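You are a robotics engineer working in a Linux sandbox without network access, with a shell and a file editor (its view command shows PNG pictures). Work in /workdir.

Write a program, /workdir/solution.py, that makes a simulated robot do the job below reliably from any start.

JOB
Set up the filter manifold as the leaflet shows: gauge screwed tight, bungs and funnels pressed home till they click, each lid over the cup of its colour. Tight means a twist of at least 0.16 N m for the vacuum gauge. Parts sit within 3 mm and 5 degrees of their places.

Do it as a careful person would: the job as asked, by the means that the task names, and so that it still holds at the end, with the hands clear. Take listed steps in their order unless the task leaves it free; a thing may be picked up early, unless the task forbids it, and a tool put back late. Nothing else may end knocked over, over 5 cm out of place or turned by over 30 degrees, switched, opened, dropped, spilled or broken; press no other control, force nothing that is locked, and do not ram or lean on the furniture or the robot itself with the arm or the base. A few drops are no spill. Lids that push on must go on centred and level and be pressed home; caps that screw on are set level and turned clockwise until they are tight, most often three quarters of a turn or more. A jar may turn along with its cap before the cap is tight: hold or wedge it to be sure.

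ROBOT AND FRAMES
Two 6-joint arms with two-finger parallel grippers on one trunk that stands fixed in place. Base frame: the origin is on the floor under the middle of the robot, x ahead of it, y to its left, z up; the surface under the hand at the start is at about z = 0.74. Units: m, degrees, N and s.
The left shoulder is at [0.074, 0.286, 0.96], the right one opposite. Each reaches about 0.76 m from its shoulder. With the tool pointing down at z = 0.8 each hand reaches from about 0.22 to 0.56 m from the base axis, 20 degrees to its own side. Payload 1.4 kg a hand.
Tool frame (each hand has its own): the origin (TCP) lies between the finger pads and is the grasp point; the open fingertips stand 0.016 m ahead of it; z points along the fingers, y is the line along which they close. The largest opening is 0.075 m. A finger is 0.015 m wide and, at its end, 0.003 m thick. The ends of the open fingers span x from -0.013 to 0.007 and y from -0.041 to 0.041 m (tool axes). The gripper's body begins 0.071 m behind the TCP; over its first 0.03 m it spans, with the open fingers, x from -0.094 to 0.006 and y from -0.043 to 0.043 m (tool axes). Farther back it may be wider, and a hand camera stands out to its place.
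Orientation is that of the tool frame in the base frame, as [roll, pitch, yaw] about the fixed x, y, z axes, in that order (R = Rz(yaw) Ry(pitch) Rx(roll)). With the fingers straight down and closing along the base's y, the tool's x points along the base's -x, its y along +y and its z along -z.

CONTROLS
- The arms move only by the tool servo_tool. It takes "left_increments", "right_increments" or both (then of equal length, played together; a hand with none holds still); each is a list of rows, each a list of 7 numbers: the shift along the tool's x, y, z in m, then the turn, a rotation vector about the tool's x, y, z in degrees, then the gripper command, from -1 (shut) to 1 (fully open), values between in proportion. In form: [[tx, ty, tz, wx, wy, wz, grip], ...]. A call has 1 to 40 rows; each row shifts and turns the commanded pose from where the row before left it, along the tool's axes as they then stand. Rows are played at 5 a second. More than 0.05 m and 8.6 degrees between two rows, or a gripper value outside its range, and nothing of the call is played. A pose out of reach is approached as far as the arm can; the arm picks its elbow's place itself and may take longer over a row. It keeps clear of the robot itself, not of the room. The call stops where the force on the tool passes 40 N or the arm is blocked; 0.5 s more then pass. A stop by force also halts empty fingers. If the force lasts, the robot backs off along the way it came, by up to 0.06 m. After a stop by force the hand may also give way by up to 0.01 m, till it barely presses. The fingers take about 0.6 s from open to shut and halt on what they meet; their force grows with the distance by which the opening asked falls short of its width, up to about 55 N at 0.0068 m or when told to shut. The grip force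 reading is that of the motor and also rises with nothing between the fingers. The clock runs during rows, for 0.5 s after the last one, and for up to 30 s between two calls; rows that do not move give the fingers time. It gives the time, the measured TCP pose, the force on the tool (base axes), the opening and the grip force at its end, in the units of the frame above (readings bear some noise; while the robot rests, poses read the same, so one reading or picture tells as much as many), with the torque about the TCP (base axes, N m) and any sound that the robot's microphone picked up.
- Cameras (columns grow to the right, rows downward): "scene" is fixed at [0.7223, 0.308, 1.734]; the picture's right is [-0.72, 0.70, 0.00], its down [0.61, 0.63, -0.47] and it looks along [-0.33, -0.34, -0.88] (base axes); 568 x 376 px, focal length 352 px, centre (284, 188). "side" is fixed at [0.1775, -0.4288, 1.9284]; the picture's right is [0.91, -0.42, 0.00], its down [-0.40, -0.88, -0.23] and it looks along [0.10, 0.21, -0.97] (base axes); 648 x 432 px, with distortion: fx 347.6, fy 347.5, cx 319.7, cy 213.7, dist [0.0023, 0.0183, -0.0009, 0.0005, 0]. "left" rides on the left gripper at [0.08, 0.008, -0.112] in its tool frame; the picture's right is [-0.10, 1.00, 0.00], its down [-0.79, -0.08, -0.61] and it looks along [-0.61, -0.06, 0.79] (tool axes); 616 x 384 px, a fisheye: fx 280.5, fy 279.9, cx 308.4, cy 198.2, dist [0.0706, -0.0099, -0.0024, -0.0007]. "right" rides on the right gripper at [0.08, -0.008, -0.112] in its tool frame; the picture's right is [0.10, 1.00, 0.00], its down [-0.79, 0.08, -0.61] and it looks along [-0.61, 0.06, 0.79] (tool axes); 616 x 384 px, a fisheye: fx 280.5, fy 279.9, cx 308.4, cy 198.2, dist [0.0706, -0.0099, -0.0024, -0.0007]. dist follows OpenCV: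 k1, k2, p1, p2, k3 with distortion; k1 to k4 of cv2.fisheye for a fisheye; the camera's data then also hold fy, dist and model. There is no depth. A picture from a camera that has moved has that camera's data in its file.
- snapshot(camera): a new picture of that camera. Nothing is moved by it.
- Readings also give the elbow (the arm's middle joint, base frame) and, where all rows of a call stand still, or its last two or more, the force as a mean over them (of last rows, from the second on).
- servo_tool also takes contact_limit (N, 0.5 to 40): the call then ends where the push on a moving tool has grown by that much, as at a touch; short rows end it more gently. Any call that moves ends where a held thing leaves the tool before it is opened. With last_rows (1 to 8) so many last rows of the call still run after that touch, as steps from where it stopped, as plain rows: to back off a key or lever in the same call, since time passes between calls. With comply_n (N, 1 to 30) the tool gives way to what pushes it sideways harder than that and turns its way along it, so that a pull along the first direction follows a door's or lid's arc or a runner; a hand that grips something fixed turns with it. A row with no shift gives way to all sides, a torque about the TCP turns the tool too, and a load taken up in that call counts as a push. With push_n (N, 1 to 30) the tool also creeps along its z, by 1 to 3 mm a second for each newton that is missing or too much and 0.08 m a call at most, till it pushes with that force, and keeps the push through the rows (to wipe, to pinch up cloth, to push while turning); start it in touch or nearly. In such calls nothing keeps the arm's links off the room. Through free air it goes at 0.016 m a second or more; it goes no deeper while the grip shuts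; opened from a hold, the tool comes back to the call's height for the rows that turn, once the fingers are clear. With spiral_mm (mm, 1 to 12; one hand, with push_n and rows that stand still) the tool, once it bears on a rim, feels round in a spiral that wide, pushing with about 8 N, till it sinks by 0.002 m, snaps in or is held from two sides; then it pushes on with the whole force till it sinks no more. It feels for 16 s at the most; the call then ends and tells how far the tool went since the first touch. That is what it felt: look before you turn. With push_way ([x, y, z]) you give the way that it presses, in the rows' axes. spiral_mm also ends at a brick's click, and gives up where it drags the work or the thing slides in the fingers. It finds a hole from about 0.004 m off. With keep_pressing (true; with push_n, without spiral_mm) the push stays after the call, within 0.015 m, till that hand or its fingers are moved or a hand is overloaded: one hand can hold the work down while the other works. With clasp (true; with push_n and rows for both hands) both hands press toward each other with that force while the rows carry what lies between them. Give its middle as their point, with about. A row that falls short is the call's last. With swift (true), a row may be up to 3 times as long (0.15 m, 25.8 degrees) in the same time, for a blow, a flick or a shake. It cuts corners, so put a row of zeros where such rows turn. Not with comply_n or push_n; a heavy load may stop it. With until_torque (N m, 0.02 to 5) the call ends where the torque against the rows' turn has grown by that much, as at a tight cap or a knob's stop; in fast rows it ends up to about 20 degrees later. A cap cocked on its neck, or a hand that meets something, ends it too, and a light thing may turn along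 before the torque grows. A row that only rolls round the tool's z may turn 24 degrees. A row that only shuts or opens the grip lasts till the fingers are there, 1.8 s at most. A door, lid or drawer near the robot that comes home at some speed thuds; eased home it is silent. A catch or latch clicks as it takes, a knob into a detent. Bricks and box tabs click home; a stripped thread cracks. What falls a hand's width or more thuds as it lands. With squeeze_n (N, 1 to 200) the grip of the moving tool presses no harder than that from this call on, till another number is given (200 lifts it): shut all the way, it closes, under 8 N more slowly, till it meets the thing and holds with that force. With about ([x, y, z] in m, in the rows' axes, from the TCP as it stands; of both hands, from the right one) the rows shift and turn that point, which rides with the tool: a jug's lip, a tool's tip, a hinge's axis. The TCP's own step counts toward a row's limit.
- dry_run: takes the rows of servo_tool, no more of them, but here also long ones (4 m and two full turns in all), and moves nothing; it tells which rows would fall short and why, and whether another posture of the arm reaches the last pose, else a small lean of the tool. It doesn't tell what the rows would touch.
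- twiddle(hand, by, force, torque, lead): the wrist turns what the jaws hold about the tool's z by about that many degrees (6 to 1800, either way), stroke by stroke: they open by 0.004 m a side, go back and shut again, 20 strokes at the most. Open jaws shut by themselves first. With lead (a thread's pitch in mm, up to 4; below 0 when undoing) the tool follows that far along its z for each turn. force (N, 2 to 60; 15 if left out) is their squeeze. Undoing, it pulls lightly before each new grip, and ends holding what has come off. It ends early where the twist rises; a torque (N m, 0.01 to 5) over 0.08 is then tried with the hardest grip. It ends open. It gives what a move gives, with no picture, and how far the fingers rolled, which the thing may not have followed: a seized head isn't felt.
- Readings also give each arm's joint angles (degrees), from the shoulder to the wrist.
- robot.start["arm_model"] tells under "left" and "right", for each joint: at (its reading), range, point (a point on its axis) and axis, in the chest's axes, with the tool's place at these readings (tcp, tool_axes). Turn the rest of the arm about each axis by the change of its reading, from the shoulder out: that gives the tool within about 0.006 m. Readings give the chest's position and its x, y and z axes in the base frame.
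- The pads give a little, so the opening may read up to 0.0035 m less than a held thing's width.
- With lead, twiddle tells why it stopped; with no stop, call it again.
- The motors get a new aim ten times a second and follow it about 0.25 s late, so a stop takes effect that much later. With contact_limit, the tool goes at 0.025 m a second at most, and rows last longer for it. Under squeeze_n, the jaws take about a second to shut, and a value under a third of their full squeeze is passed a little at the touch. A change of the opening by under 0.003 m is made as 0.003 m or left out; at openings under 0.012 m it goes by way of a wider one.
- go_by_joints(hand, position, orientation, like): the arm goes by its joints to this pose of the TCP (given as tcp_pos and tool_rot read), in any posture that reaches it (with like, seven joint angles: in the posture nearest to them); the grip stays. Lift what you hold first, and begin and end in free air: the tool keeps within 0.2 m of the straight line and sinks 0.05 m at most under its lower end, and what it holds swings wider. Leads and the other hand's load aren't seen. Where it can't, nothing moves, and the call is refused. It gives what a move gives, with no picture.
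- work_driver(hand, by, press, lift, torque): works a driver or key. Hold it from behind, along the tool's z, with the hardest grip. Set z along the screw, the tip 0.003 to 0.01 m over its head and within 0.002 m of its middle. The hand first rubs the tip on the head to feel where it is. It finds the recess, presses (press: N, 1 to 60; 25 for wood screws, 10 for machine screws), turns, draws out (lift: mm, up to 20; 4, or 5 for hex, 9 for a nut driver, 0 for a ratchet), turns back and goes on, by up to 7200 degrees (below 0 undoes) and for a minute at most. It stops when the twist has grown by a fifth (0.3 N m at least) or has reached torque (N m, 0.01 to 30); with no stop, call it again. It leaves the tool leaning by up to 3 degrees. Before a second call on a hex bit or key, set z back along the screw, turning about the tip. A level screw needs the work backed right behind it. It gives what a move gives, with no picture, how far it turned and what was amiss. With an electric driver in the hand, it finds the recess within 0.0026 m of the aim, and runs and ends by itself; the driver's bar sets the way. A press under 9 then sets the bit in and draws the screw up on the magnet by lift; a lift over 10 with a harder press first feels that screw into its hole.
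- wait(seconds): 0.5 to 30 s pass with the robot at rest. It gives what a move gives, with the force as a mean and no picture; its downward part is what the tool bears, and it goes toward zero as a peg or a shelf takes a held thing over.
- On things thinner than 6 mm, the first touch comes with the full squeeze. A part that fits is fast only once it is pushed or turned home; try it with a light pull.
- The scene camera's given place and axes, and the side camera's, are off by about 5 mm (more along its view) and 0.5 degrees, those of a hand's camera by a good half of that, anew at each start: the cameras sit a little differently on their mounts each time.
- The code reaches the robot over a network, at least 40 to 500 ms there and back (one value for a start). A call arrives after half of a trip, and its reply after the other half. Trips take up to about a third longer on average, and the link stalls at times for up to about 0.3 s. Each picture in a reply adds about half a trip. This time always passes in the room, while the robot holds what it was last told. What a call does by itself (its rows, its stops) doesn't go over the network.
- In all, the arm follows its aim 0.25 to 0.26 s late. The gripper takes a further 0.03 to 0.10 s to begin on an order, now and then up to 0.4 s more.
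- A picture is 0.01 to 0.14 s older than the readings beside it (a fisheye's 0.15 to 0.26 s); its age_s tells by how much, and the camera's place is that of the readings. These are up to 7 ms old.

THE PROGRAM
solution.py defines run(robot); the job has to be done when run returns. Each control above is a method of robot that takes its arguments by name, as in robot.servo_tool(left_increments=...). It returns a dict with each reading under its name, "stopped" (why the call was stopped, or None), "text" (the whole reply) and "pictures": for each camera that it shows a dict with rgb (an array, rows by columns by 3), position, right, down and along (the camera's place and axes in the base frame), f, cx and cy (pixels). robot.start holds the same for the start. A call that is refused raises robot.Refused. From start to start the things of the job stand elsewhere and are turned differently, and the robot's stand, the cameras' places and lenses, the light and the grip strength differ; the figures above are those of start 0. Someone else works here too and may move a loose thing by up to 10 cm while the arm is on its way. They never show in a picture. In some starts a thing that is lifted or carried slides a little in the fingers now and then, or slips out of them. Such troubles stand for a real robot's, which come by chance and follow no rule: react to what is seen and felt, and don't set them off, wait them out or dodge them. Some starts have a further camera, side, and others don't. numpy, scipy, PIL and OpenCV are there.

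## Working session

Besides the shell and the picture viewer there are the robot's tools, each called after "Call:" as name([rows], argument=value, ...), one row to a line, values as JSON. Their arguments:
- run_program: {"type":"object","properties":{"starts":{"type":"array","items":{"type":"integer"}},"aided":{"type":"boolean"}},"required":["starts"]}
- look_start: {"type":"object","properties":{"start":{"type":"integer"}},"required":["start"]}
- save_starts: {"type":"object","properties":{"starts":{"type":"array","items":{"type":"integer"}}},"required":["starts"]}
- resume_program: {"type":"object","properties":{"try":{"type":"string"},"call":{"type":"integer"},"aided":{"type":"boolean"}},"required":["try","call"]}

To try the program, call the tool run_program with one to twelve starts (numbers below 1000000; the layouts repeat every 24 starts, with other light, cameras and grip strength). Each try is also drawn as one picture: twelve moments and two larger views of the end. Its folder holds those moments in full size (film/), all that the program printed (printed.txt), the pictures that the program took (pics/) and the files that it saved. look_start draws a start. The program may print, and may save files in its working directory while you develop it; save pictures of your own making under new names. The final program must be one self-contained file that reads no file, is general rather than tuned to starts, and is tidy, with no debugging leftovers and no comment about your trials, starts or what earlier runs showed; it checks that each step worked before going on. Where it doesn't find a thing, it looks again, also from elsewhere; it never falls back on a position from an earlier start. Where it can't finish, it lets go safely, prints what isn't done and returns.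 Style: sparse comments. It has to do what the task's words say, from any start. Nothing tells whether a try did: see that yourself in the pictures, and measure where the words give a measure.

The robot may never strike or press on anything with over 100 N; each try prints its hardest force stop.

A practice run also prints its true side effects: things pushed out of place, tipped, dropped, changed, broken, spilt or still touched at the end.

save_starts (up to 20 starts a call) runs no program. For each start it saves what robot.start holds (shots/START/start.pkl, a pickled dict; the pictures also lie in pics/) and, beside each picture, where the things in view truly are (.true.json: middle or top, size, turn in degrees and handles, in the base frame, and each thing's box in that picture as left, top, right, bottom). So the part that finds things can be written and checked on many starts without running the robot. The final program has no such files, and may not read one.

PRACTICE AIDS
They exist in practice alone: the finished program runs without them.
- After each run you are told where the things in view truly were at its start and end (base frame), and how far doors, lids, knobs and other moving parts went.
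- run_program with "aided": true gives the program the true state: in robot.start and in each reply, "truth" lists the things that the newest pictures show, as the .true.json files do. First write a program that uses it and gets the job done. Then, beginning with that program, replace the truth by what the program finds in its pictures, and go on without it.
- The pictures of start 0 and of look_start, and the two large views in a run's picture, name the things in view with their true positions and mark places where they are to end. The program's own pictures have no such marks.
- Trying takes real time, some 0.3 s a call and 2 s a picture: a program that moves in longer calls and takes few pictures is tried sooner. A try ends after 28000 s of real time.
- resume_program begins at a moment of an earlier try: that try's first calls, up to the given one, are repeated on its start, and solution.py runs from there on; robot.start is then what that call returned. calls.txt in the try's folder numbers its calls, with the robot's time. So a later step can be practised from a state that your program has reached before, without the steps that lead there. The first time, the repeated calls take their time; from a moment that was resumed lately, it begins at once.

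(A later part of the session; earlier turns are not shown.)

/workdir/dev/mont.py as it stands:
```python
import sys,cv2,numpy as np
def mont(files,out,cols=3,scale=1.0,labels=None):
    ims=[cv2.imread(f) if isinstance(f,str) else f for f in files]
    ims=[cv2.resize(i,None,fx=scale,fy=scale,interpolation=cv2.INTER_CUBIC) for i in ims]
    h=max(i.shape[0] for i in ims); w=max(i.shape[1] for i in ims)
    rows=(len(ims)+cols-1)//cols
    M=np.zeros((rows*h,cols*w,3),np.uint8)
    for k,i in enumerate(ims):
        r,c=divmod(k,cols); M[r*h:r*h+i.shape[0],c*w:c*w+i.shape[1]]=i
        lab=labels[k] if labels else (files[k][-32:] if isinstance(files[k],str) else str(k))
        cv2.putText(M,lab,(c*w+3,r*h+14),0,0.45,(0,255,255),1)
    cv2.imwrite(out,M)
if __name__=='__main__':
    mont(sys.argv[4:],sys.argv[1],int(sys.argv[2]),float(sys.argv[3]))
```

```bash
cd /workdir; cat runs/010_start0/log.txt | sed 's/ t [0-9.]* p / /; s/truth vacuum manifold \[0.49, -0.291, 0.78\] -90.0 0//' | grep -v '^ *$' | cut -c1-260; python3 dev/mont.py view/m1.png 3 0.8 runs/010_start0/fit_*{aim,side}.png $(ls runs/010_start0/pics/*right.png | tail -1)
```

```text
    seen [ 345.  -574.4  756.2] 0.85
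    seen [ 345.3 -575.3  755.1] 0.84
13 at [ 344.  -574.1  766.2] yaw -45 pitch 0.2 F [1.5, -1.7, -1.1] M [0.07, -0.02, -0.03] gap 0.075 0.1 
14 shut [ 344.5 -575.1  767.4] yaw -45 pitch 0.5 F [-0.1, -0.8, -0.3] M [0.01, 0.01, 0.02] gap 0.0469 26.4 
    inhand [-0.7  0.5 30.6] phi 0.4 side -0.4 q 0.90
    inhand [-0.6  0.6 30.7] phi 0.6 side -0.5 q 0.94
    inhand [-0.7  0.4 30.5] phi 0.4 side -0.1 q 0.82
    off [-1.7  0.5 23. ] M [ 489.  -294.4  739.9] 0.86
    inhand [-0.6  0.3 30.3] phi 0.3 side 0.1 q 0.90
    off [ 0.8 -1.1  8.5] M [ 489.  -292.6  740.7] 0.88
    inhand [-0.6  0.2 30.3] phi 0.4 side 0.2 q 0.91
    off [-2.2  0.2  2.1] M [ 489.  -292.4  741. ] 0.88
34 aimed [ 488.3 -418.   845.2] yaw -260 pitch 0.4 F [1.2, -0.1, -0.8] M [-0.05, 0.02, -0.04] gap 0.0469 26.4 
35 down [ 487.7 -417.8  843.1] yaw -260 pitch 0.5 F [1.2, -0.4, -0.3] M [0.02, 0.02, -0.01] gap 0.0469 26.4 
36 down [ 488.2 -417.3  840.1] yaw -260 pitch 0.2 F [-0.7, 0.0, -1.0] M [0.02, -0.01, 0.01] gap 0.0469 26.2 
37 down [ 488.5 -418.7  840. ] yaw -260 pitch 0.4 F [0.7, -0.2, -0.3] M [-0.03, 0.01, 0.0] gap 0.0469 26.1 
38 down [ 488.5 -417.   837.6] yaw -260 pitch 0.1 F [-0.9, -0.6, -0.1] M [0.03, 0.01, -0.05] gap 0.0469 26.2 
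39 down [ 488.4 -417.6  835.5] yaw -260 pitch 0.2 F [-3.1, 0.6, -0.2] M [0.03, -0.02, 0.01] gap 0.0469 26.3 
40 down [ 488.1 -418.4  832.6] yaw -260 pitch 0.3 F [-0.5, 0.4, 0.2] M [0.05, 0.01, -0.02] gap 0.0469 26.6 
41 down [ 488.2 -417.   830.5] yaw -260 pitch 0.1 F [-0.4, -0.1, 0.6] M [0.12, -0.04, 0.0] gap 0.0469 26.6 
42 down [ 488.1 -417.5  830.1] yaw -260 pitch 0.1 F [-5.7, 1.2, 1.2] M [0.0, -0.31, 0.03] gap 0.0469 26.1 
43 spiral [ 487.5 -417.9  826.4] yaw -260 pitch 1.5 F [4.6, 0.2, 7.4] M [0.06, 0.36, -0.04] gap 0.0466 27.8 the right tool went since the first touch: [0.0, -0.0002, -0.0031]
    inhand [-2.8  0.3 30.6] phi -0.7 side 0.3 q 0.71
45 turn [ 487.3 -418.1  825.8] yaw 52 pitch 1.4 F [-1.7, 2.2, 5.6] M [0.08, 0.23, 0.07] gap 0.0466 27.4 
47 turn [ 487.3 -418.5  825.6] yaw 4 pitch 1.6 F [3.2, 0.6, 7.2] M [-0.02, 0.04, 0.07] gap 0.0466 27.4 
49 turn [ 486.5 -418.5  825. ] yaw -44 pitch 1.3 F [-4.4, 2.9, 3.8] M [-0.11, -0.07, 0.08] gap 0.0466 27.8 
51 turn [ 486.5 -417.7  824.5] yaw -93 pitch 1.2 F [-2.4, 2.0, 0.9] M [-0.1, -0.29, 0.05] gap 0.0466 27.2 
53 pull [ 486.8 -417.6  825.2] yaw -93 pitch 1.1 F [-4.5, 2.2, -3.5] M [-0.03, -0.31, 0.04] gap 0.0466 26.5 
54 pull [ 486.8 -418.1  826.3] yaw -93 pitch 1.1 F [2.0, 0.6, -6.3] M [0.01, -0.19, 0.04] gap 0.0466 26.8 
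55 back [ 486.7 -418.2  824.6] yaw -93 pitch 1.2 F [4.0, -1.8, 3.8] M [-0.02, 0.11, 0.03] gap 0.0466 27.2 
56 twiddle [ 488.5 -415.8  827.2] yaw -132 pitch 0.9 F [1.2, -1.0, 1.6] M [0.0, 0.07, 0.05] gap 0.0471 16.0 fingers rolled: 3.0 | strokes: 3 | stopped: the arm has no room for the strokes
58 twiddle [ 485.7 -420.3  828.8] yaw -137 pitch 0.5 F [4.4, -2.3, 0.1] M [0.07, 0.17, -0.01] gap 0.0471 16.6 fingers rolled: 3.0 | strokes: 3 | stopped: the arm has no room for the strokes
    seen [ 366.7 -243.7  753.4] 0.88
    seen [ 366.6 -244.   753.5] 0.82
73 at [ 366.4 -244.4  769.1] yaw -0 pitch 0.3 F [-0.2, 0.0, 1.3] M [0.01, 0.02, -0.03] gap 0.0612 0.0 
74 shut [ 365.8 -245.1  768. ] yaw 0 pitch 0.4 F [2.8, 0.9, 0.9] M [0.0, 0.02, -0.02] gap 0.0319 30.7 
    inhand [-1.6  0.5 29.4] phi 0.2 side -0.2 q 0.48
    inhand [-2.2  0.7 30.3] phi 0.7 side -0.2 q 0.52
    truth rubber bung [0.367, -0.243, 0.916] -175.0 1
    inhand [-1.5  0.6 29.9] phi 1.4 side 0.1 q 0.51
    off [-1.2 -1.4 18.8] M [ 488.2 -293.5  740.3] 0.74
    inhand [ 0.1  0.1 27.5] phi 0.8 side 0.3 q 0.67
    off [-2.1 -1.2  9.5] M [ 488.3 -292.7  741. ] 0.72
    inhand [ 0.2  0.1 27.2] phi 0.6 side 0.4 q 0.68
    off [-1.9 -0.1  1.6] M [ 488.7 -291.9  740.8] 0.74
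92 aimed [ 488.4 -341.3  852.1] yaw 0 pitch 0.6 F [-6.0, -0.1, -0.6] M [-0.04, -0.04, -0.01] gap 0.037 35.8 
93 down [ 489.  -341.4  850.4] yaw 0 pitch 0.4 F [-0.8, 0.3, 0.7] M [0.05, 0.0, 0.06] gap 0.037 35.8 
94 down [ 489.1 -340.8  848.3] yaw -0 pitch 0.2 F [-5.4, 1.1, -0.1] M [0.03, 0.01, 0.02] gap 0.037 35.7 
95 down [ 486.6 -341.4  844.9] yaw -0 pitch 0.5 F [3.5, 0.1, -0.1] M [0.04, -0.03, 0.0] gap 0.037 35.7 
96 down [ 488.1 -341.9  843.7] yaw -0 pitch 0.1 F [5.2, -0.3, -0.8] M [0.0, 0.04, 0.0] gap 0.037 36.2 
97 down [ 489.4 -340.8  843.9] yaw 0 pitch 0.1 F [-5.8, 0.2, -0.1] M [0.0, 0.02, 0.0] gap 0.037 35.5 
98 down [ 487.8 -341.8  838.1] yaw 0 pitch 0.1 F [4.0, -1.0, -1.0] M [-0.03, 0.02, -0.03] gap 0.037 35.5 
99 down [ 488.6 -341.3  839.6] yaw 0 pitch 0.0 F [-4.6, 0.5, -1.6] M [-0.03, -0.01, -0.02] gap 0.037 35.6 
100 down [ 488.2 -340.8  836.8] yaw 0 pitch 0.1 F [0.8, 0.4, 0.1] M [-0.02, -0.01, 0.02] gap 0.037 36.2 
101 down [ 487.8 -341.5  835.2] yaw -0 pitch 0.1 F [4.7, -0.9, 5.4] M [-0.11, -0.05, 0.02] gap 0.037 36.0 
102 down [ 487.9 -341.3  834.8] yaw -0 pitch 0.1 F [5.3, -1.1, 7.9] M [-0.14, 0.04, 0.05] gap 0.037 36.0 
    truth rubber bung [0.49, -0.34, 0.822] -176.0 1
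104 push5 [ 487.9 -342.   834.9] yaw -0 pitch 0.0 F [1.7, -0.4, 6.9] M [-0.2, -0.04, 0.04] gap 0.037 35.8 
    inhand [ 0.1  0.1 27.3] phi 0.4 side 0.4 q 0.67
    truth rubber bung [0.49, -0.34, 0.822] -176.0 1
106 push10 [ 487.7 -341.7  834.5] yaw -0 pitch 0.1 F [3.8, -0.2, 10.7] M [-0.25, -0.05, 0.07] gap 0.037 35.8 
    inhand [-0.1  0.1 27.5] phi 0.2 side 0.5 q 0.70
    truth rubber bung [0.49, -0.34, 0.822] -176.0 1
108 push15 [ 487.5 -342.2  833.5] yaw -0 pitch 0.2 F [-0.9, 0.0, 13.3] M [-0.25, -0.06, 0.03] gap 0.037 35.6 
    inhand [-0.   0.1 27.4] phi 0.3 side 0.4 q 0.70
    truth rubber bung [0.49, -0.34, 0.822] -176.0 1
110 push20 [ 487.  -342.1  832.5] yaw 0 pitch 0.5 F [2.3, 1.2, 19.1] M [-0.37, -0.04, 0.07] gap 0.037 36.1 
    inhand [-0.1  0.1 27.5] phi 0.3 side 0.4 q 0.72
    truth rubber bung [0.49, -0.34, 0.822] -175.0 1
112 push28 [ 485.  -342.1  830. ] yaw 0 pitch 0.6 F [3.5, 1.0, 28.0] M [-0.59, -0.06, 0.08] gap 0.037 35.5 
    inhand [-0.4  0.  27.7] phi 0.1 side 0.4 q 0.66
    truth rubber bung [0.49, -0.34, 0.822] -175.0 2
    truth rubber bung [0.49, -0.34, 0.819] -177.0 0
    seen [ 297.3 -707.4  766.5] 0.59
    seen [ 297.9 -706.6  765.9] 0.58
125 at [ 298.  -706.1  782.9] yaw -60 pitch 15.2 F [-1.6, 2.6, 0.3] M [0.0, -0.01, 0.03] gap 0.0748 0.0 
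126 shut [ 298.1 -706.   782.9] yaw -60 pitch 15.2 F [0.3, -1.2, 0.3] M [0.02, 0.03, 0.0] gap 0.053 21.8 
    inhand [ 8.6  0.7 44.1] phi 13.4 side -0.8 q 0.44
    inhand [ 8.7  0.2 43.4] phi 13.6 side -0.2 q 0.46
    truth filter support [0.302, -0.708, 0.916] 155.0 0
    inhand [ 9.6  0.2 42.5] phi 14.3 side 0.4 q 0.46
    off [-1.8  1.4 25.1] M [ 487.9 -293.5  739.6] 0.72
    inhand [ 9.8  0.1 42.5] phi 14.4 side 0.5 q 0.43
    off [-0.3 -0.7  6.7] M [ 488.3 -292.4  740.8] 0.71
    inhand [ 9.9  0.3 42.6] phi 14.6 side 0.4 q 0.45
    off [ 0.4 -0.1  4. ] M [ 488.1 -292.3  740.8] 0.73
142 aimed [ 486.7 -342.4  880.1] yaw -0 pitch 14.5 F [4.0, -0.4, 0.2] M [-0.03, 0.02, -0.01] gap 0.053 21.7 
143 down [ 487.2 -342.7  879. ] yaw -0 pitch 14.7 F [2.8, 0.1, 0.8] M [-0.04, 0.02, 0.0] gap 0.053 21.7 
144 down [ 485.8 -341.9  874.2] yaw 0 pitch 14.6 F [2.9, -0.4, -0.6] M [-0.01, 0.05, -0.01] gap 0.053 21.7 
145 down [ 487.3 -342.5  871.1] yaw -0 pitch 14.8 F [-3.0, 0.5, 0.4] M [0.0, 0.05, -0.01] gap 0.053 22.4 
146 down [ 487.2 -342.6  867.5] yaw -0 pitch 14.4 F [-3.2, -0.1, -1.0] M [0.0, 0.04, -0.01] gap 0.053 22.3 
147 down [ 487.1 -342.   866.2] yaw -0 pitch 14.4 F [1.4, -0.1, 0.6] M [-0.03, 0.06, -0.04] gap 0.053 21.9 
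148 down [ 487.  -341.4  860.2] yaw 0 pitch 14.8 F [4.0, -0.6, 0.1] M [0.01, 0.01, 0.0] gap 0.053 22.0 
149 down [ 486.8 -342.9  860.2] yaw -0 pitch 14.7 F [-4.4, 0.7, -0.7] M [-0.02, -0.01, 0.02] gap 0.053 21.3 
150 down [ 487.  -341.9  856.8] yaw 0 pitch 14.4 F [-0.7, -0.3, 1.5] M [0.03, 0.04, 0.02] gap 0.053 22.3 
151 down [ 486.8 -342.4  853. ] yaw -0 pitch 14.5 F [0.6, -0.1, 0.0] M [0.03, 0.05, 0.02] gap 0.053 22.2 
152 down [ 486.9 -343.5  851.3] yaw -0 pitch 14.5 F [-3.2, 0.7, 4.3] M [-0.04, 0.01, 0.0] gap 0.053 21.9 
153 down [ 486.7 -341.6  850.4] yaw 0 pitch 14.9 F [1.4, -1.4, 11.3] M [-0.02, 0.07, 0.03] gap 0.053 22.0 
    truth filter support [0.49, -0.341, 0.837] -145.0 0
155 push5 [ 487.  -341.7  850.9] yaw 0 pitch 15.0 F [0.6, -0.3, 6.1] M [-0.02, -0.04, -0.04] gap 0.053 21.4 
    inhand [12.1  0.5 40.8] phi 15.8 side 0.0 q 0.50
    truth filter support [0.49, -0.341, 0.837] -145.0 0
157 push15 [ 487.  -341.6  848.5] yaw 0 pitch 15.1 F [0.5, -0.3, 16.6] M [-0.01, 0.03, 0.03] gap 0.053 21.8 heard: snap
    inhand [12.9  1.2 39.8] phi 16.3 side -0.6 q 0.50
    truth filter support [0.49, -0.341, 0.836] -145.0 0
    truth filter support [0.49, -0.341, 0.836] -145.0 0
```

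View /workdir/view/m1.png

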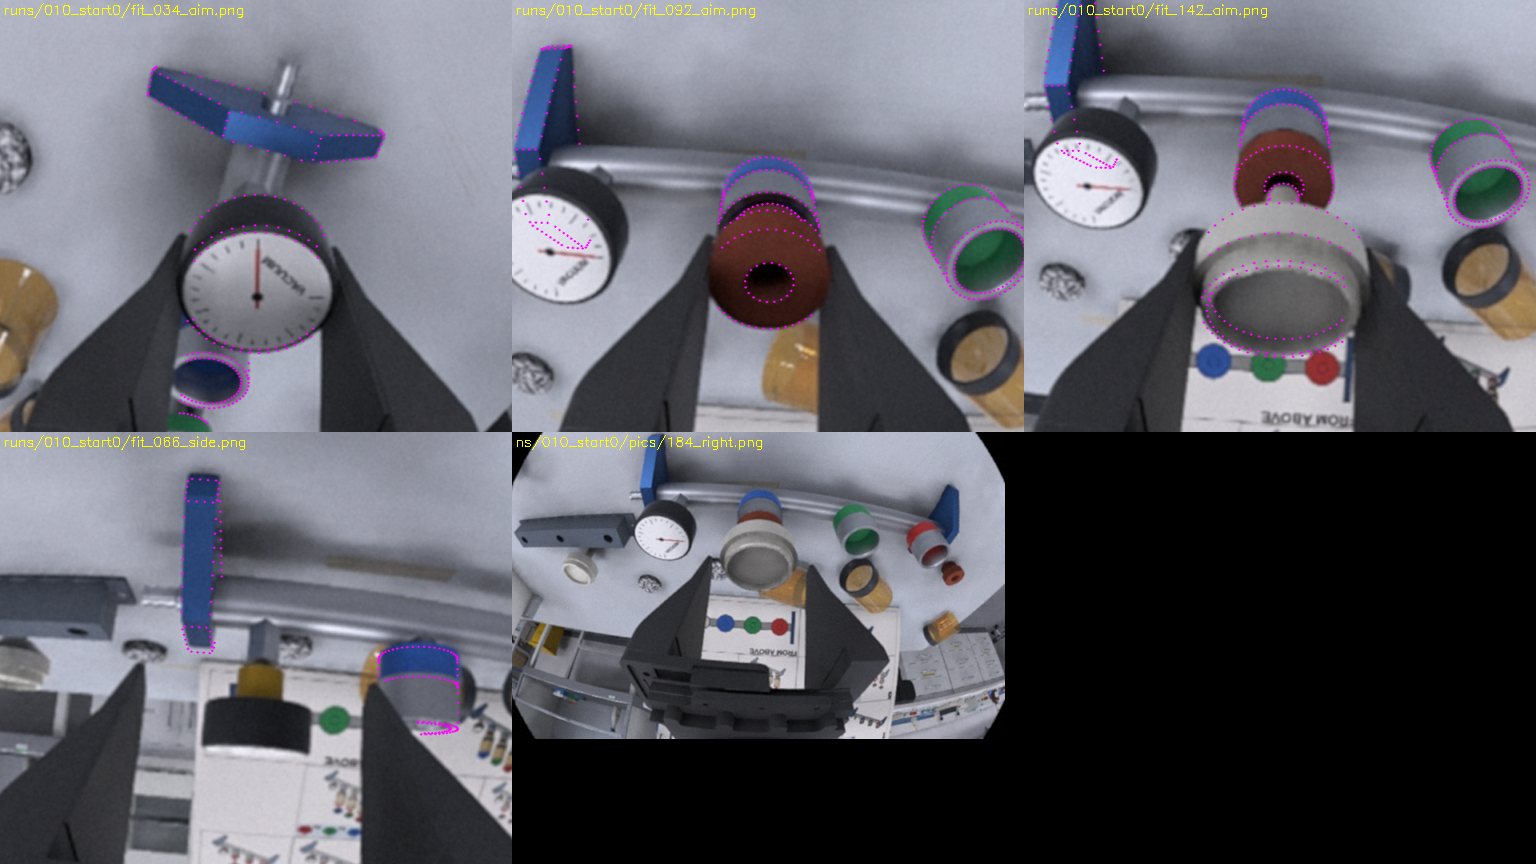

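```bash
cd /workdir && ls . src dev runs && wc -l src/*.py && cat src/a_geom.py src/b_body.py
```

```text
.:
dev
pics
runs
shots
solution.py
src
start0
view

dev:
G.pkl
an0.py
an1.py
an2.py
ba0.py
ba_004_start0.pkl
ba_004_start6.pkl
ba_004_start7.pkl
base0.py
cal0.py
cal_0.pkl
cal_009_start0.pkl
cal_009_start1.pkl
cal_009_start14.pkl
cal_009_start21.pkl
cal_009_start4.pkl
cal_1.pkl
cal_14.pkl
cal_21.pkl
cal_4.pkl
carve.py
closeviews.pkl
e1.py
e2.py
e_calib_anchor.txt
exp_base.py
fing.py
geo.py
geo2.py
geo_head.py
kin.py
lib.py
lst.py
mont.py
rec.py
t1.py
t10.py
t11.py
t12.py
t13.py
t2.py
t3.py
t4.py
t5.py
t6.py
t7.py
t8.py
t9.py
tri.py
true_009_start0.pkl
true_009_start1.pkl
true_009_start14.pkl
true_009_start21.pkl
true_009_start4.pkl
vis0.py

runs:
003_start0
004_start0
004_start1
004_start6
004_start7
005_start48
006_start0
007_start0
008_start0
009_start0
009_start1
009_start14
009_start21
009_start4
010_start0

src:
a_geom.py
b_body.py
c_view.py
d_arm.py
e_calib.py
f_detect.py
  120 src/a_geom.py
  188 src/b_body.py
  204 src/c_view.py
  168 src/d_arm.py
  155 src/e_calib.py
   84 src/f_detect.py
  919 total
"""Sets up the filter manifold: gauge, bungs, supports, discs, funnels, lids."""
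import cv2
import numpy as np
import scipy.sparse as sparse
from scipy.sparse.csgraph import connected_components
from scipy.spatial import ConvexHull
from scipy.spatial.transform import Rotation

TABLE = 0.74
X, Y, Z = np.eye(3)
SIDE = {"left": 1, "right": -1}
OTHER = {"left": "right", "right": "left"}
OPEN = 0.075


# ---------------------------------------------------------------- geometry

def norm(v):
    return np.linalg.norm(v, axis=-1)


def unit(v):
    return v / (norm(v)[..., None] + 1e-12)


def flat(v):
    return np.asarray(v) * [1, 1, 0]


def spin(vector):
    return Rotation.from_rotvec(vector).as_matrix()


def rotvec(matrix):
    return Rotation.from_matrix(matrix).as_rotvec()


def turn(axis, degrees):
    """Rotation about coordinate axis 0, 1 or 2, for any array of angles."""
    a = np.radians(degrees)
    i, j = (axis + 1) % 3, (axis + 2) % 3
    R = np.zeros(np.shape(a) + (3, 3))
    R[..., axis, axis] = 1
    R[..., i, i] = R[..., j, j] = np.cos(a)
    R[..., j, i] = np.sin(a)
    R[..., i, j] = -R[..., j, i]
    return R


def skew(v):
    return np.cross(np.eye(3), np.asarray(v)[..., None, :])


def angle(a, b):
    return np.degrees(np.arctan2(norm(np.cross(a, b)), np.sum(a * b, -1)))


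def heading(v):
    return np.degrees(np.arctan2(v[..., 1], v[..., 0]))


def align(a, b):
    """The least rotation that takes direction a to b."""
    return spin(unit(np.cross(a, b)) * np.radians(angle(a, b)))


def tool(yaw, pitch):
    """Fingers down, leaning by pitch toward yaw; the camera trails behind."""
    return turn(2, yaw) @ turn(1, 180 - np.asarray(pitch))


# ---------------------------------------------------------------- kinematics

UPPER, FORE, FORE_BEND = 0.264, np.hypot(0.245, 0.06), np.arctan2(0.06, 0.245)
WRIST, TCP_OFFSET = 0.074, np.array([0.044, 0, 0.1663])
LOW = np.array([-148, -88, 2, -88, 2, -118])
HIGH = np.array([173, 118, 175, 88, 178, 118])


def shoulder(hand):
    return np.array([0.06, 0.3 * SIDE[hand], 0.96])


def chain(hand, q):
    """Tool pose, then a point on each joint's axis and these axes."""
    s = SIDE[hand]
    base = turn(2, -s * q[..., 0])
    out, across = base[..., 0], base[..., 1]
    slope = q[..., 1] + q[..., 2] - 90
    upper, fore = np.radians(q[..., 1, None]), np.radians(slope[..., None]) - FORE_BEND
    wrist = base @ turn(1, slope + q[..., 3])
    R = wrist @ turn(2, s * (q[..., 4] - 90)) @ turn(0, -s * q[..., 5]) @ turn(1, 90)
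    p1 = shoulder(hand) + 0.02 * out
    p2 = p1 + UPPER * (np.sin(upper) * out + np.cos(upper) * Z)
    p3 = p2 + FORE * (np.cos(fore) * out - np.sin(fore) * Z)
    p4 = p3 + WRIST * wrist[..., 0]
    points = np.stack([p1 - 0.02 * out, p1, p2, p3, p4, p4], -2)
    axes = np.stack([-s * base[..., 2], across, across, across, s * wrist[..., 2], -s * R[..., 2]], -2)
    return p4 + R @ TCP_OFFSET, R, points, axes


def ik(hand, p, R):
    """Joint angles and their margin to the limits in degrees (below 0: out of reach)."""
    s = SIDE[hand]
    w = p - R @ TCP_OFFSET - shoulder(hand)
    yaw = np.arctan2(w[..., 1], w[..., 0])
    across = np.cos(yaw)[..., None] * R[..., 1, :] - np.sin(yaw)[..., None] * R[..., 0, :]
    pitch = np.arctan2(-R[..., 2, 2], np.cos(yaw) * R[..., 0, 2] + np.sin(yaw) * R[..., 1, 2])
    pitch = np.where(pitch < -np.pi / 2, pitch + 2 * np.pi, pitch)
    r = np.hypot(w[..., 0], w[..., 1]) - 0.02 - WRIST * np.cos(pitch)
    z = w[..., 2] + WRIST * np.sin(pitch)
    stretch = (r * r + z * z - UPPER ** 2 - FORE ** 2) / (2 * UPPER * FORE)
    bend = np.arccos(np.clip(stretch, -1, 1))
    lean = np.arctan2(r, z) - np.arctan2(FORE * np.sin(bend), UPPER + FORE * np.cos(bend))
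    elbow = bend + FORE_BEND
    q = np.degrees(np.stack([-s * yaw, lean, elbow, pitch - lean - elbow + np.pi / 2,
                             np.pi / 2 + s * np.arcsin(np.clip(across[..., 2], -1, 1)),
                             -s * np.arctan2(across[..., 0], across[..., 1])], -1))
    margin = np.minimum(np.minimum(q - LOW, HIGH - q).min(-1), np.degrees(bend) / 2)
    return q, np.where(stretch > 1, 100 * (1 - stretch), margin)


# ---------------------------------------------------------------- shapes

class Shape:
    """Tubes (x, inner radius, outer radius, foot, top) and convex blocks, in mm.

    Rings (x, radius, z), walls (x, radius, foot, top) and lines are the edges that a picture shows.
    Paints (name, x, radius, z) are rings of one colour; the name None stands for the part's own colour.
    """

    def __init__(self, tubes=(), rings=(), walls=(), blocks=(), lines=(), paints=()):
        self.tubes = np.reshape(tubes, (-1, 5)) / 1000
        self.rings = np.reshape(rings, (-1, 3)) / 1000
        self.walls = np.reshape(walls, (-1, 4)) / 1000
        hulls = [ConvexHull(np.array(block) / 1000) for block in blocks]
        self.blocks = [np.unique(hull.equations.round(6), axis=0) for hull in hulls]
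        points, tangents = [np.zeros((0, 3))], [np.zeros((0, 3))]
        for a, b in np.reshape(lines, (-1, 2, 3)) / 1000:
            shares = np.linspace(0.12, 0.88, int(np.clip(norm(b - a) / 0.006, 4, 12)))[:, None]
            points.append(a + shares * (b - a))
            tangents.append(np.tile(unit(b - a), (len(shares), 1)))
        for x, r, z in self.rings:
            spokes = turn(2, np.arange(0, 360, 7.5 if r > 0.012 else 18))
            points.append([x, 0, z] + r * spokes[..., 0])
            tangents.append(spokes[..., 1])
        self.points, self.tangents = np.concatenate(points), np.concatenate(tangents)
        spokes = turn(2, np.arange(0, 360, 15))[..., 0]
        self.paints = {name: np.concatenate([[x, 0, z] + r * spokes for n, x, r, z in paints if n == name]) / 1000
                       for name, *_ in paints}
        self.corners = np.concatenate([[x, 0, z] + r * spokes for x, _, r, *ends in self.tubes for z in ends]
                                      + [hull.points[hull.vertices] for hull in hulls])
        self.height = self.corners[:, 2].max()
        self.middle = (self.corners.min(0) + self.corners.max(0)) / 2
        self.size = norm(self.corners - self.middle).max()


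def creases(*blocks):
    lines = []
    for hull in map(ConvexHull, blocks):
        lines += [hull.points[np.delete(hull.simplices[i], k)] for i, near in enumerate(hull.neighbors)
                  for k, j in enumerate(near) if i < j and hull.equations[i, :3] @ hull.equations[j, :3] < 0.99]
    return lines


def box(xs, ys, zs):
    return [(x, y, z) for x in xs for y in ys for z in zs]


def prism(xs, half_profile):
    return [(x, s * y, z) for x in xs for y, z in half_profile for s in (-1, 1)]


COLOURS = ("red", "green", "blue")
CUPS, PORT = (-130.5, -40.5, 49.5), 124.5
PLATES = [prism(xs, [(55, 1), (55, 11.5), (18, 48)]) for xs in ((-181.5, -169.5), (148.5, 160.5))]
PIPES = [prism((-170, 149), [(5.5, 19), (13, 26.5), (13, 37.5), (5.5, 45)]), box((160, 181.5), (-5, 5), (27, 37))]
RACK = box((-100, 100), (-15, 15), (0, 35))
SHAPES = {
    "manifold": Shape(
        tubes=[(x, *tube) for x in CUPS for tube in ((15.7, 19, 46, 80), (0, 19, 46, 60))]
        + [(PORT, 0, 3.7, 40, 70), (PORT, 0, 8, 36, 58)],
        rings=[(x, r, z) for x in CUPS for r, z in ((19.1, 46.2), (19.1, 60), (19, 80), (15.7, 80))],
        walls=[(x, 19, *ends) for x in CUPS for ends in ((46, 60), (60, 80))],
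        blocks=PLATES + PIPES, lines=creases(*PLATES),
        paints=[(colour, x, r, z) for colour, x in zip(COLOURS, CUPS) for r, z in ((19, 53), (10, 60))]),
    "rack": Shape(blocks=[RACK], lines=creases(RACK), paints=[("slate", x, 10, 35) for x in (-85, -35, 35, 85)]),
    "gauge": Shape(
        tubes=[(0, 4, 10, 0, 18), (0, 0, 24, 17, 37)],
        rings=[(0, 10, 0), (0, 24, 17), (0, 24, 36.7), (0, 22, 37)],
        walls=[(0, 10, 0, 17), (0, 24, 17, 37)],
        paints=[("black", 0, 24, 26), ("black", 0, 18, 17), ("white", 0, 14, 37)]),
    "bung": Shape(
        tubes=[(0, 7.5, 13.6, 0, 17), (0, 7.5, 19, 16, 28)],
        rings=[(0, 13.4, 0), (0, 19, 16), (0, 19, 28), (0, 7.5, 28)],
        walls=[(0, 14, 0, 16), (0, 19, 16, 28)],
        paints=[("brown", 0, 14, 28), ("brown", 0, 19, 22), ("brown", 0, 13.6, 8)]),
    "support": Shape(
        tubes=[(0, 0, 5.5, 0, 30), (0, 0, 12, 26, 33), (0, 0, 19, 32, 38), (0, 0, 27, 37, 49), (0, 22, 24, 48, 56)],
        rings=[(0, 5.5, 0), (0, 27, 37), (0, 27, 49), (0, 24, 56), (0, 22, 56), (0, 22, 50)],
        walls=[(0, 5.5, 0, 22), (0, 27, 37, 49)],
        paints=[("cream", 0, 14, 50), ("cream", 0, 27, 43), ("cream", 0, 19, 33)]),
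    "disc": Shape(
        tubes=[(0, 0, 20, 0, 10)], rings=[(0, 20, 0), (0, 20, 10)], walls=[(0, 20, 0, 10)],
        paints=[("speckled", 0, 7, 10), ("speckled", 0, 15, 10)]),
    "funnel": Shape(
        tubes=[(0, 25, 28, 0, 16), (0, 25, 27.2, 15, 75)],
        rings=[(0, 28, 0), (0, 25, 0), (0, 28, 16), (0, 27.2, 75)],
        walls=[(0, 28, 0, 16), (0, 27.2, 16, 75)],
        paints=[("black", 0, 28, 8), ("black", 0, 25, 8), ("amber", 0, 27.2, 40), ("amber", 0, 27.2, 65)]),
    "lid": Shape(
        tubes=[(0, 0, 22, 0, 9), (0, 0, 29, 7.7, 10), (0, 0, 7, 9, 17), (0, 0, 8.8, 16, 28)],
        rings=[(0, 22, 0), (0, 29, 7.7), (0, 29, 10), (0, 8.8, 16.3), (0, 8.8, 28)],
        walls=[(0, 22, 0, 8), (0, 8.8, 16, 28)],
        paints=[(None, 0, 25, 10), (None, 0, 14, 10), (None, 0, 16, 0)]),
}


def finger_blocks(gap):
    waist = box((-32, 8.5), (0, 7), [-15])
    tip = box((-3, 6), (0, 2.5), [16]) + box((-15, 8), (0, 4.3), [3]) + waist
    root = waist + box((-66, 9), (0, 19), [-45]) + box((-95, 2), (0, 19), [-64])
    return [(np.array(block) + [0, 500 * gap, 0]) * [1, s, 1] for s in (-1, 1) for block in (tip, root)]


def gripper(gap):
    """The fingers and the palm in the tool frame."""
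    lines = np.array([[(7.4, 2.2, 14), (8.2, 6.6, -14.7)], [(8.2, 6.6, -14.7), (9.1, 16.2, -40)],
                      [(-2.6, 0, 15), (-14.3, 0, 3)], [(-14.3, 0, 3), (-29.4, 0, -20)],
                      [(7.4, 0.6, 13), (7.4, 1.8, 13)]]) + [0, 500 * gap, 0]
    return Shape(blocks=finger_blocks(gap) + [PALM], lines=[lines, lines * [1, -1, 1]])


PALM = box((-100, 7), (-56, 56), (-86, -63))


class Body:
    """A shape at a pose; a round part's origin is the middle of its foot."""

    def __init__(self, kind, p, R, colour=None, shape=None):
        self.kind, self.p, self.R, self.colour = kind, np.array(p, float), np.array(R, float), colour
        self.shape = shape or SHAPES[kind]
        self.quality = 0.0

    def at(self, p, R=None):
        return Body(self.kind, p, self.R if R is None else R, self.colour, self.shape)

    @property
    def axis(self):
        return self.R[:, 2]

    @property
    def middle(self):
        return self.p + self.R @ self.shape.middle

    @property
    def top(self):
        return self.p + self.axis * self.shape.height

    def move(self, shift, rotation=np.eye(3), pivot=0.0):
        self.p, self.R = rotation @ (self.p - pivot) + pivot + shift, rotation @ self.R

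    def edges(self, eye):
        shape, eye = self.shape, (eye - self.p) @ self.R
        points, tangents = [shape.points], [shape.tangents]
        for x, r, foot, top in shape.walls:
            away = flat(eye - x * X)
            if norm(away) > 1.05 * r:
                spread = np.degrees(np.arccos(r / norm(away)))
                heights = foot + (top - foot) * np.linspace(0.15, 0.85, 12 if top - foot > 0.03 else 4)
                for spoke in turn(2, heading(away) + np.array([-spread, spread]))[..., 0]:
                    points.append(x * X + r * spoke + heights[:, None] * Z)
                    tangents.append(np.tile(Z, (len(heights), 1)))
        return np.concatenate(points) @ self.R.T + self.p, np.concatenate(tangents) @ self.R.T

    def hides(self, points, eye, grow):
        """Which points the body, grown by some margin, hides from the eye."""
        start = (points - self.p) @ self.R
        way = (eye - points) @ self.R
        way[np.abs(way) < 1e-9] = 1e-9
        hidden = np.zeros(len(points), bool)
        if not np.any(norm(np.cross(self.shape.middle - start, unit(way))) < self.shape.size + 0.002):
            return hidden
        for x, inner, outer, foot, top in self.shape.tubes:
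            ends = (np.array([[foot - grow], [top + grow]]) - start[:, 2]) / way[:, 2]
            first, last = np.maximum(ends.min(0), 0), np.minimum(ends.max(0), 1)
            s, w = start[:, :2] - [x, 0], way[:, :2]
            nearest = np.clip(-np.sum(s * w, 1) / np.sum(w * w, 1), first, last)
            radii = norm(s + np.array([nearest, first, last])[..., None] * w)
            hidden |= (first < last) & (radii[0] < outer + grow) & (radii.max(0) > inner - grow)
        for planes in self.shape.blocks:
            rate = way @ planes[:, :3].T + 1e-12
            cross = (grow - start @ planes[:, :3].T - planes[:, 3]) / rate
            hidden |= np.where(rate < 0, cross, 0).max(1) < np.where(rate > 0, cross, 1).min(1)
        return hidden

    def distance(self, points):
        local = (points - self.p) @ self.R
        least = np.full(local.shape[:-1], np.inf)
        for x, inner, outer, foot, top in self.shape.tubes:
            r = np.hypot(local[..., 0] - x, local[..., 1])
            side = np.maximum(r - outer, inner - r) if inner else r - outer
            end = np.maximum(foot - local[..., 2], local[..., 2] - top)
            outside = np.hypot(np.maximum(side, 0), np.maximum(end, 0))
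            least = np.minimum(least, outside + np.minimum(np.maximum(side, end), 0))
        for planes in self.shape.blocks:
            least = np.minimum(least, np.max(local @ planes[:, :3].T + planes[:, 3], -1))
        return least
```

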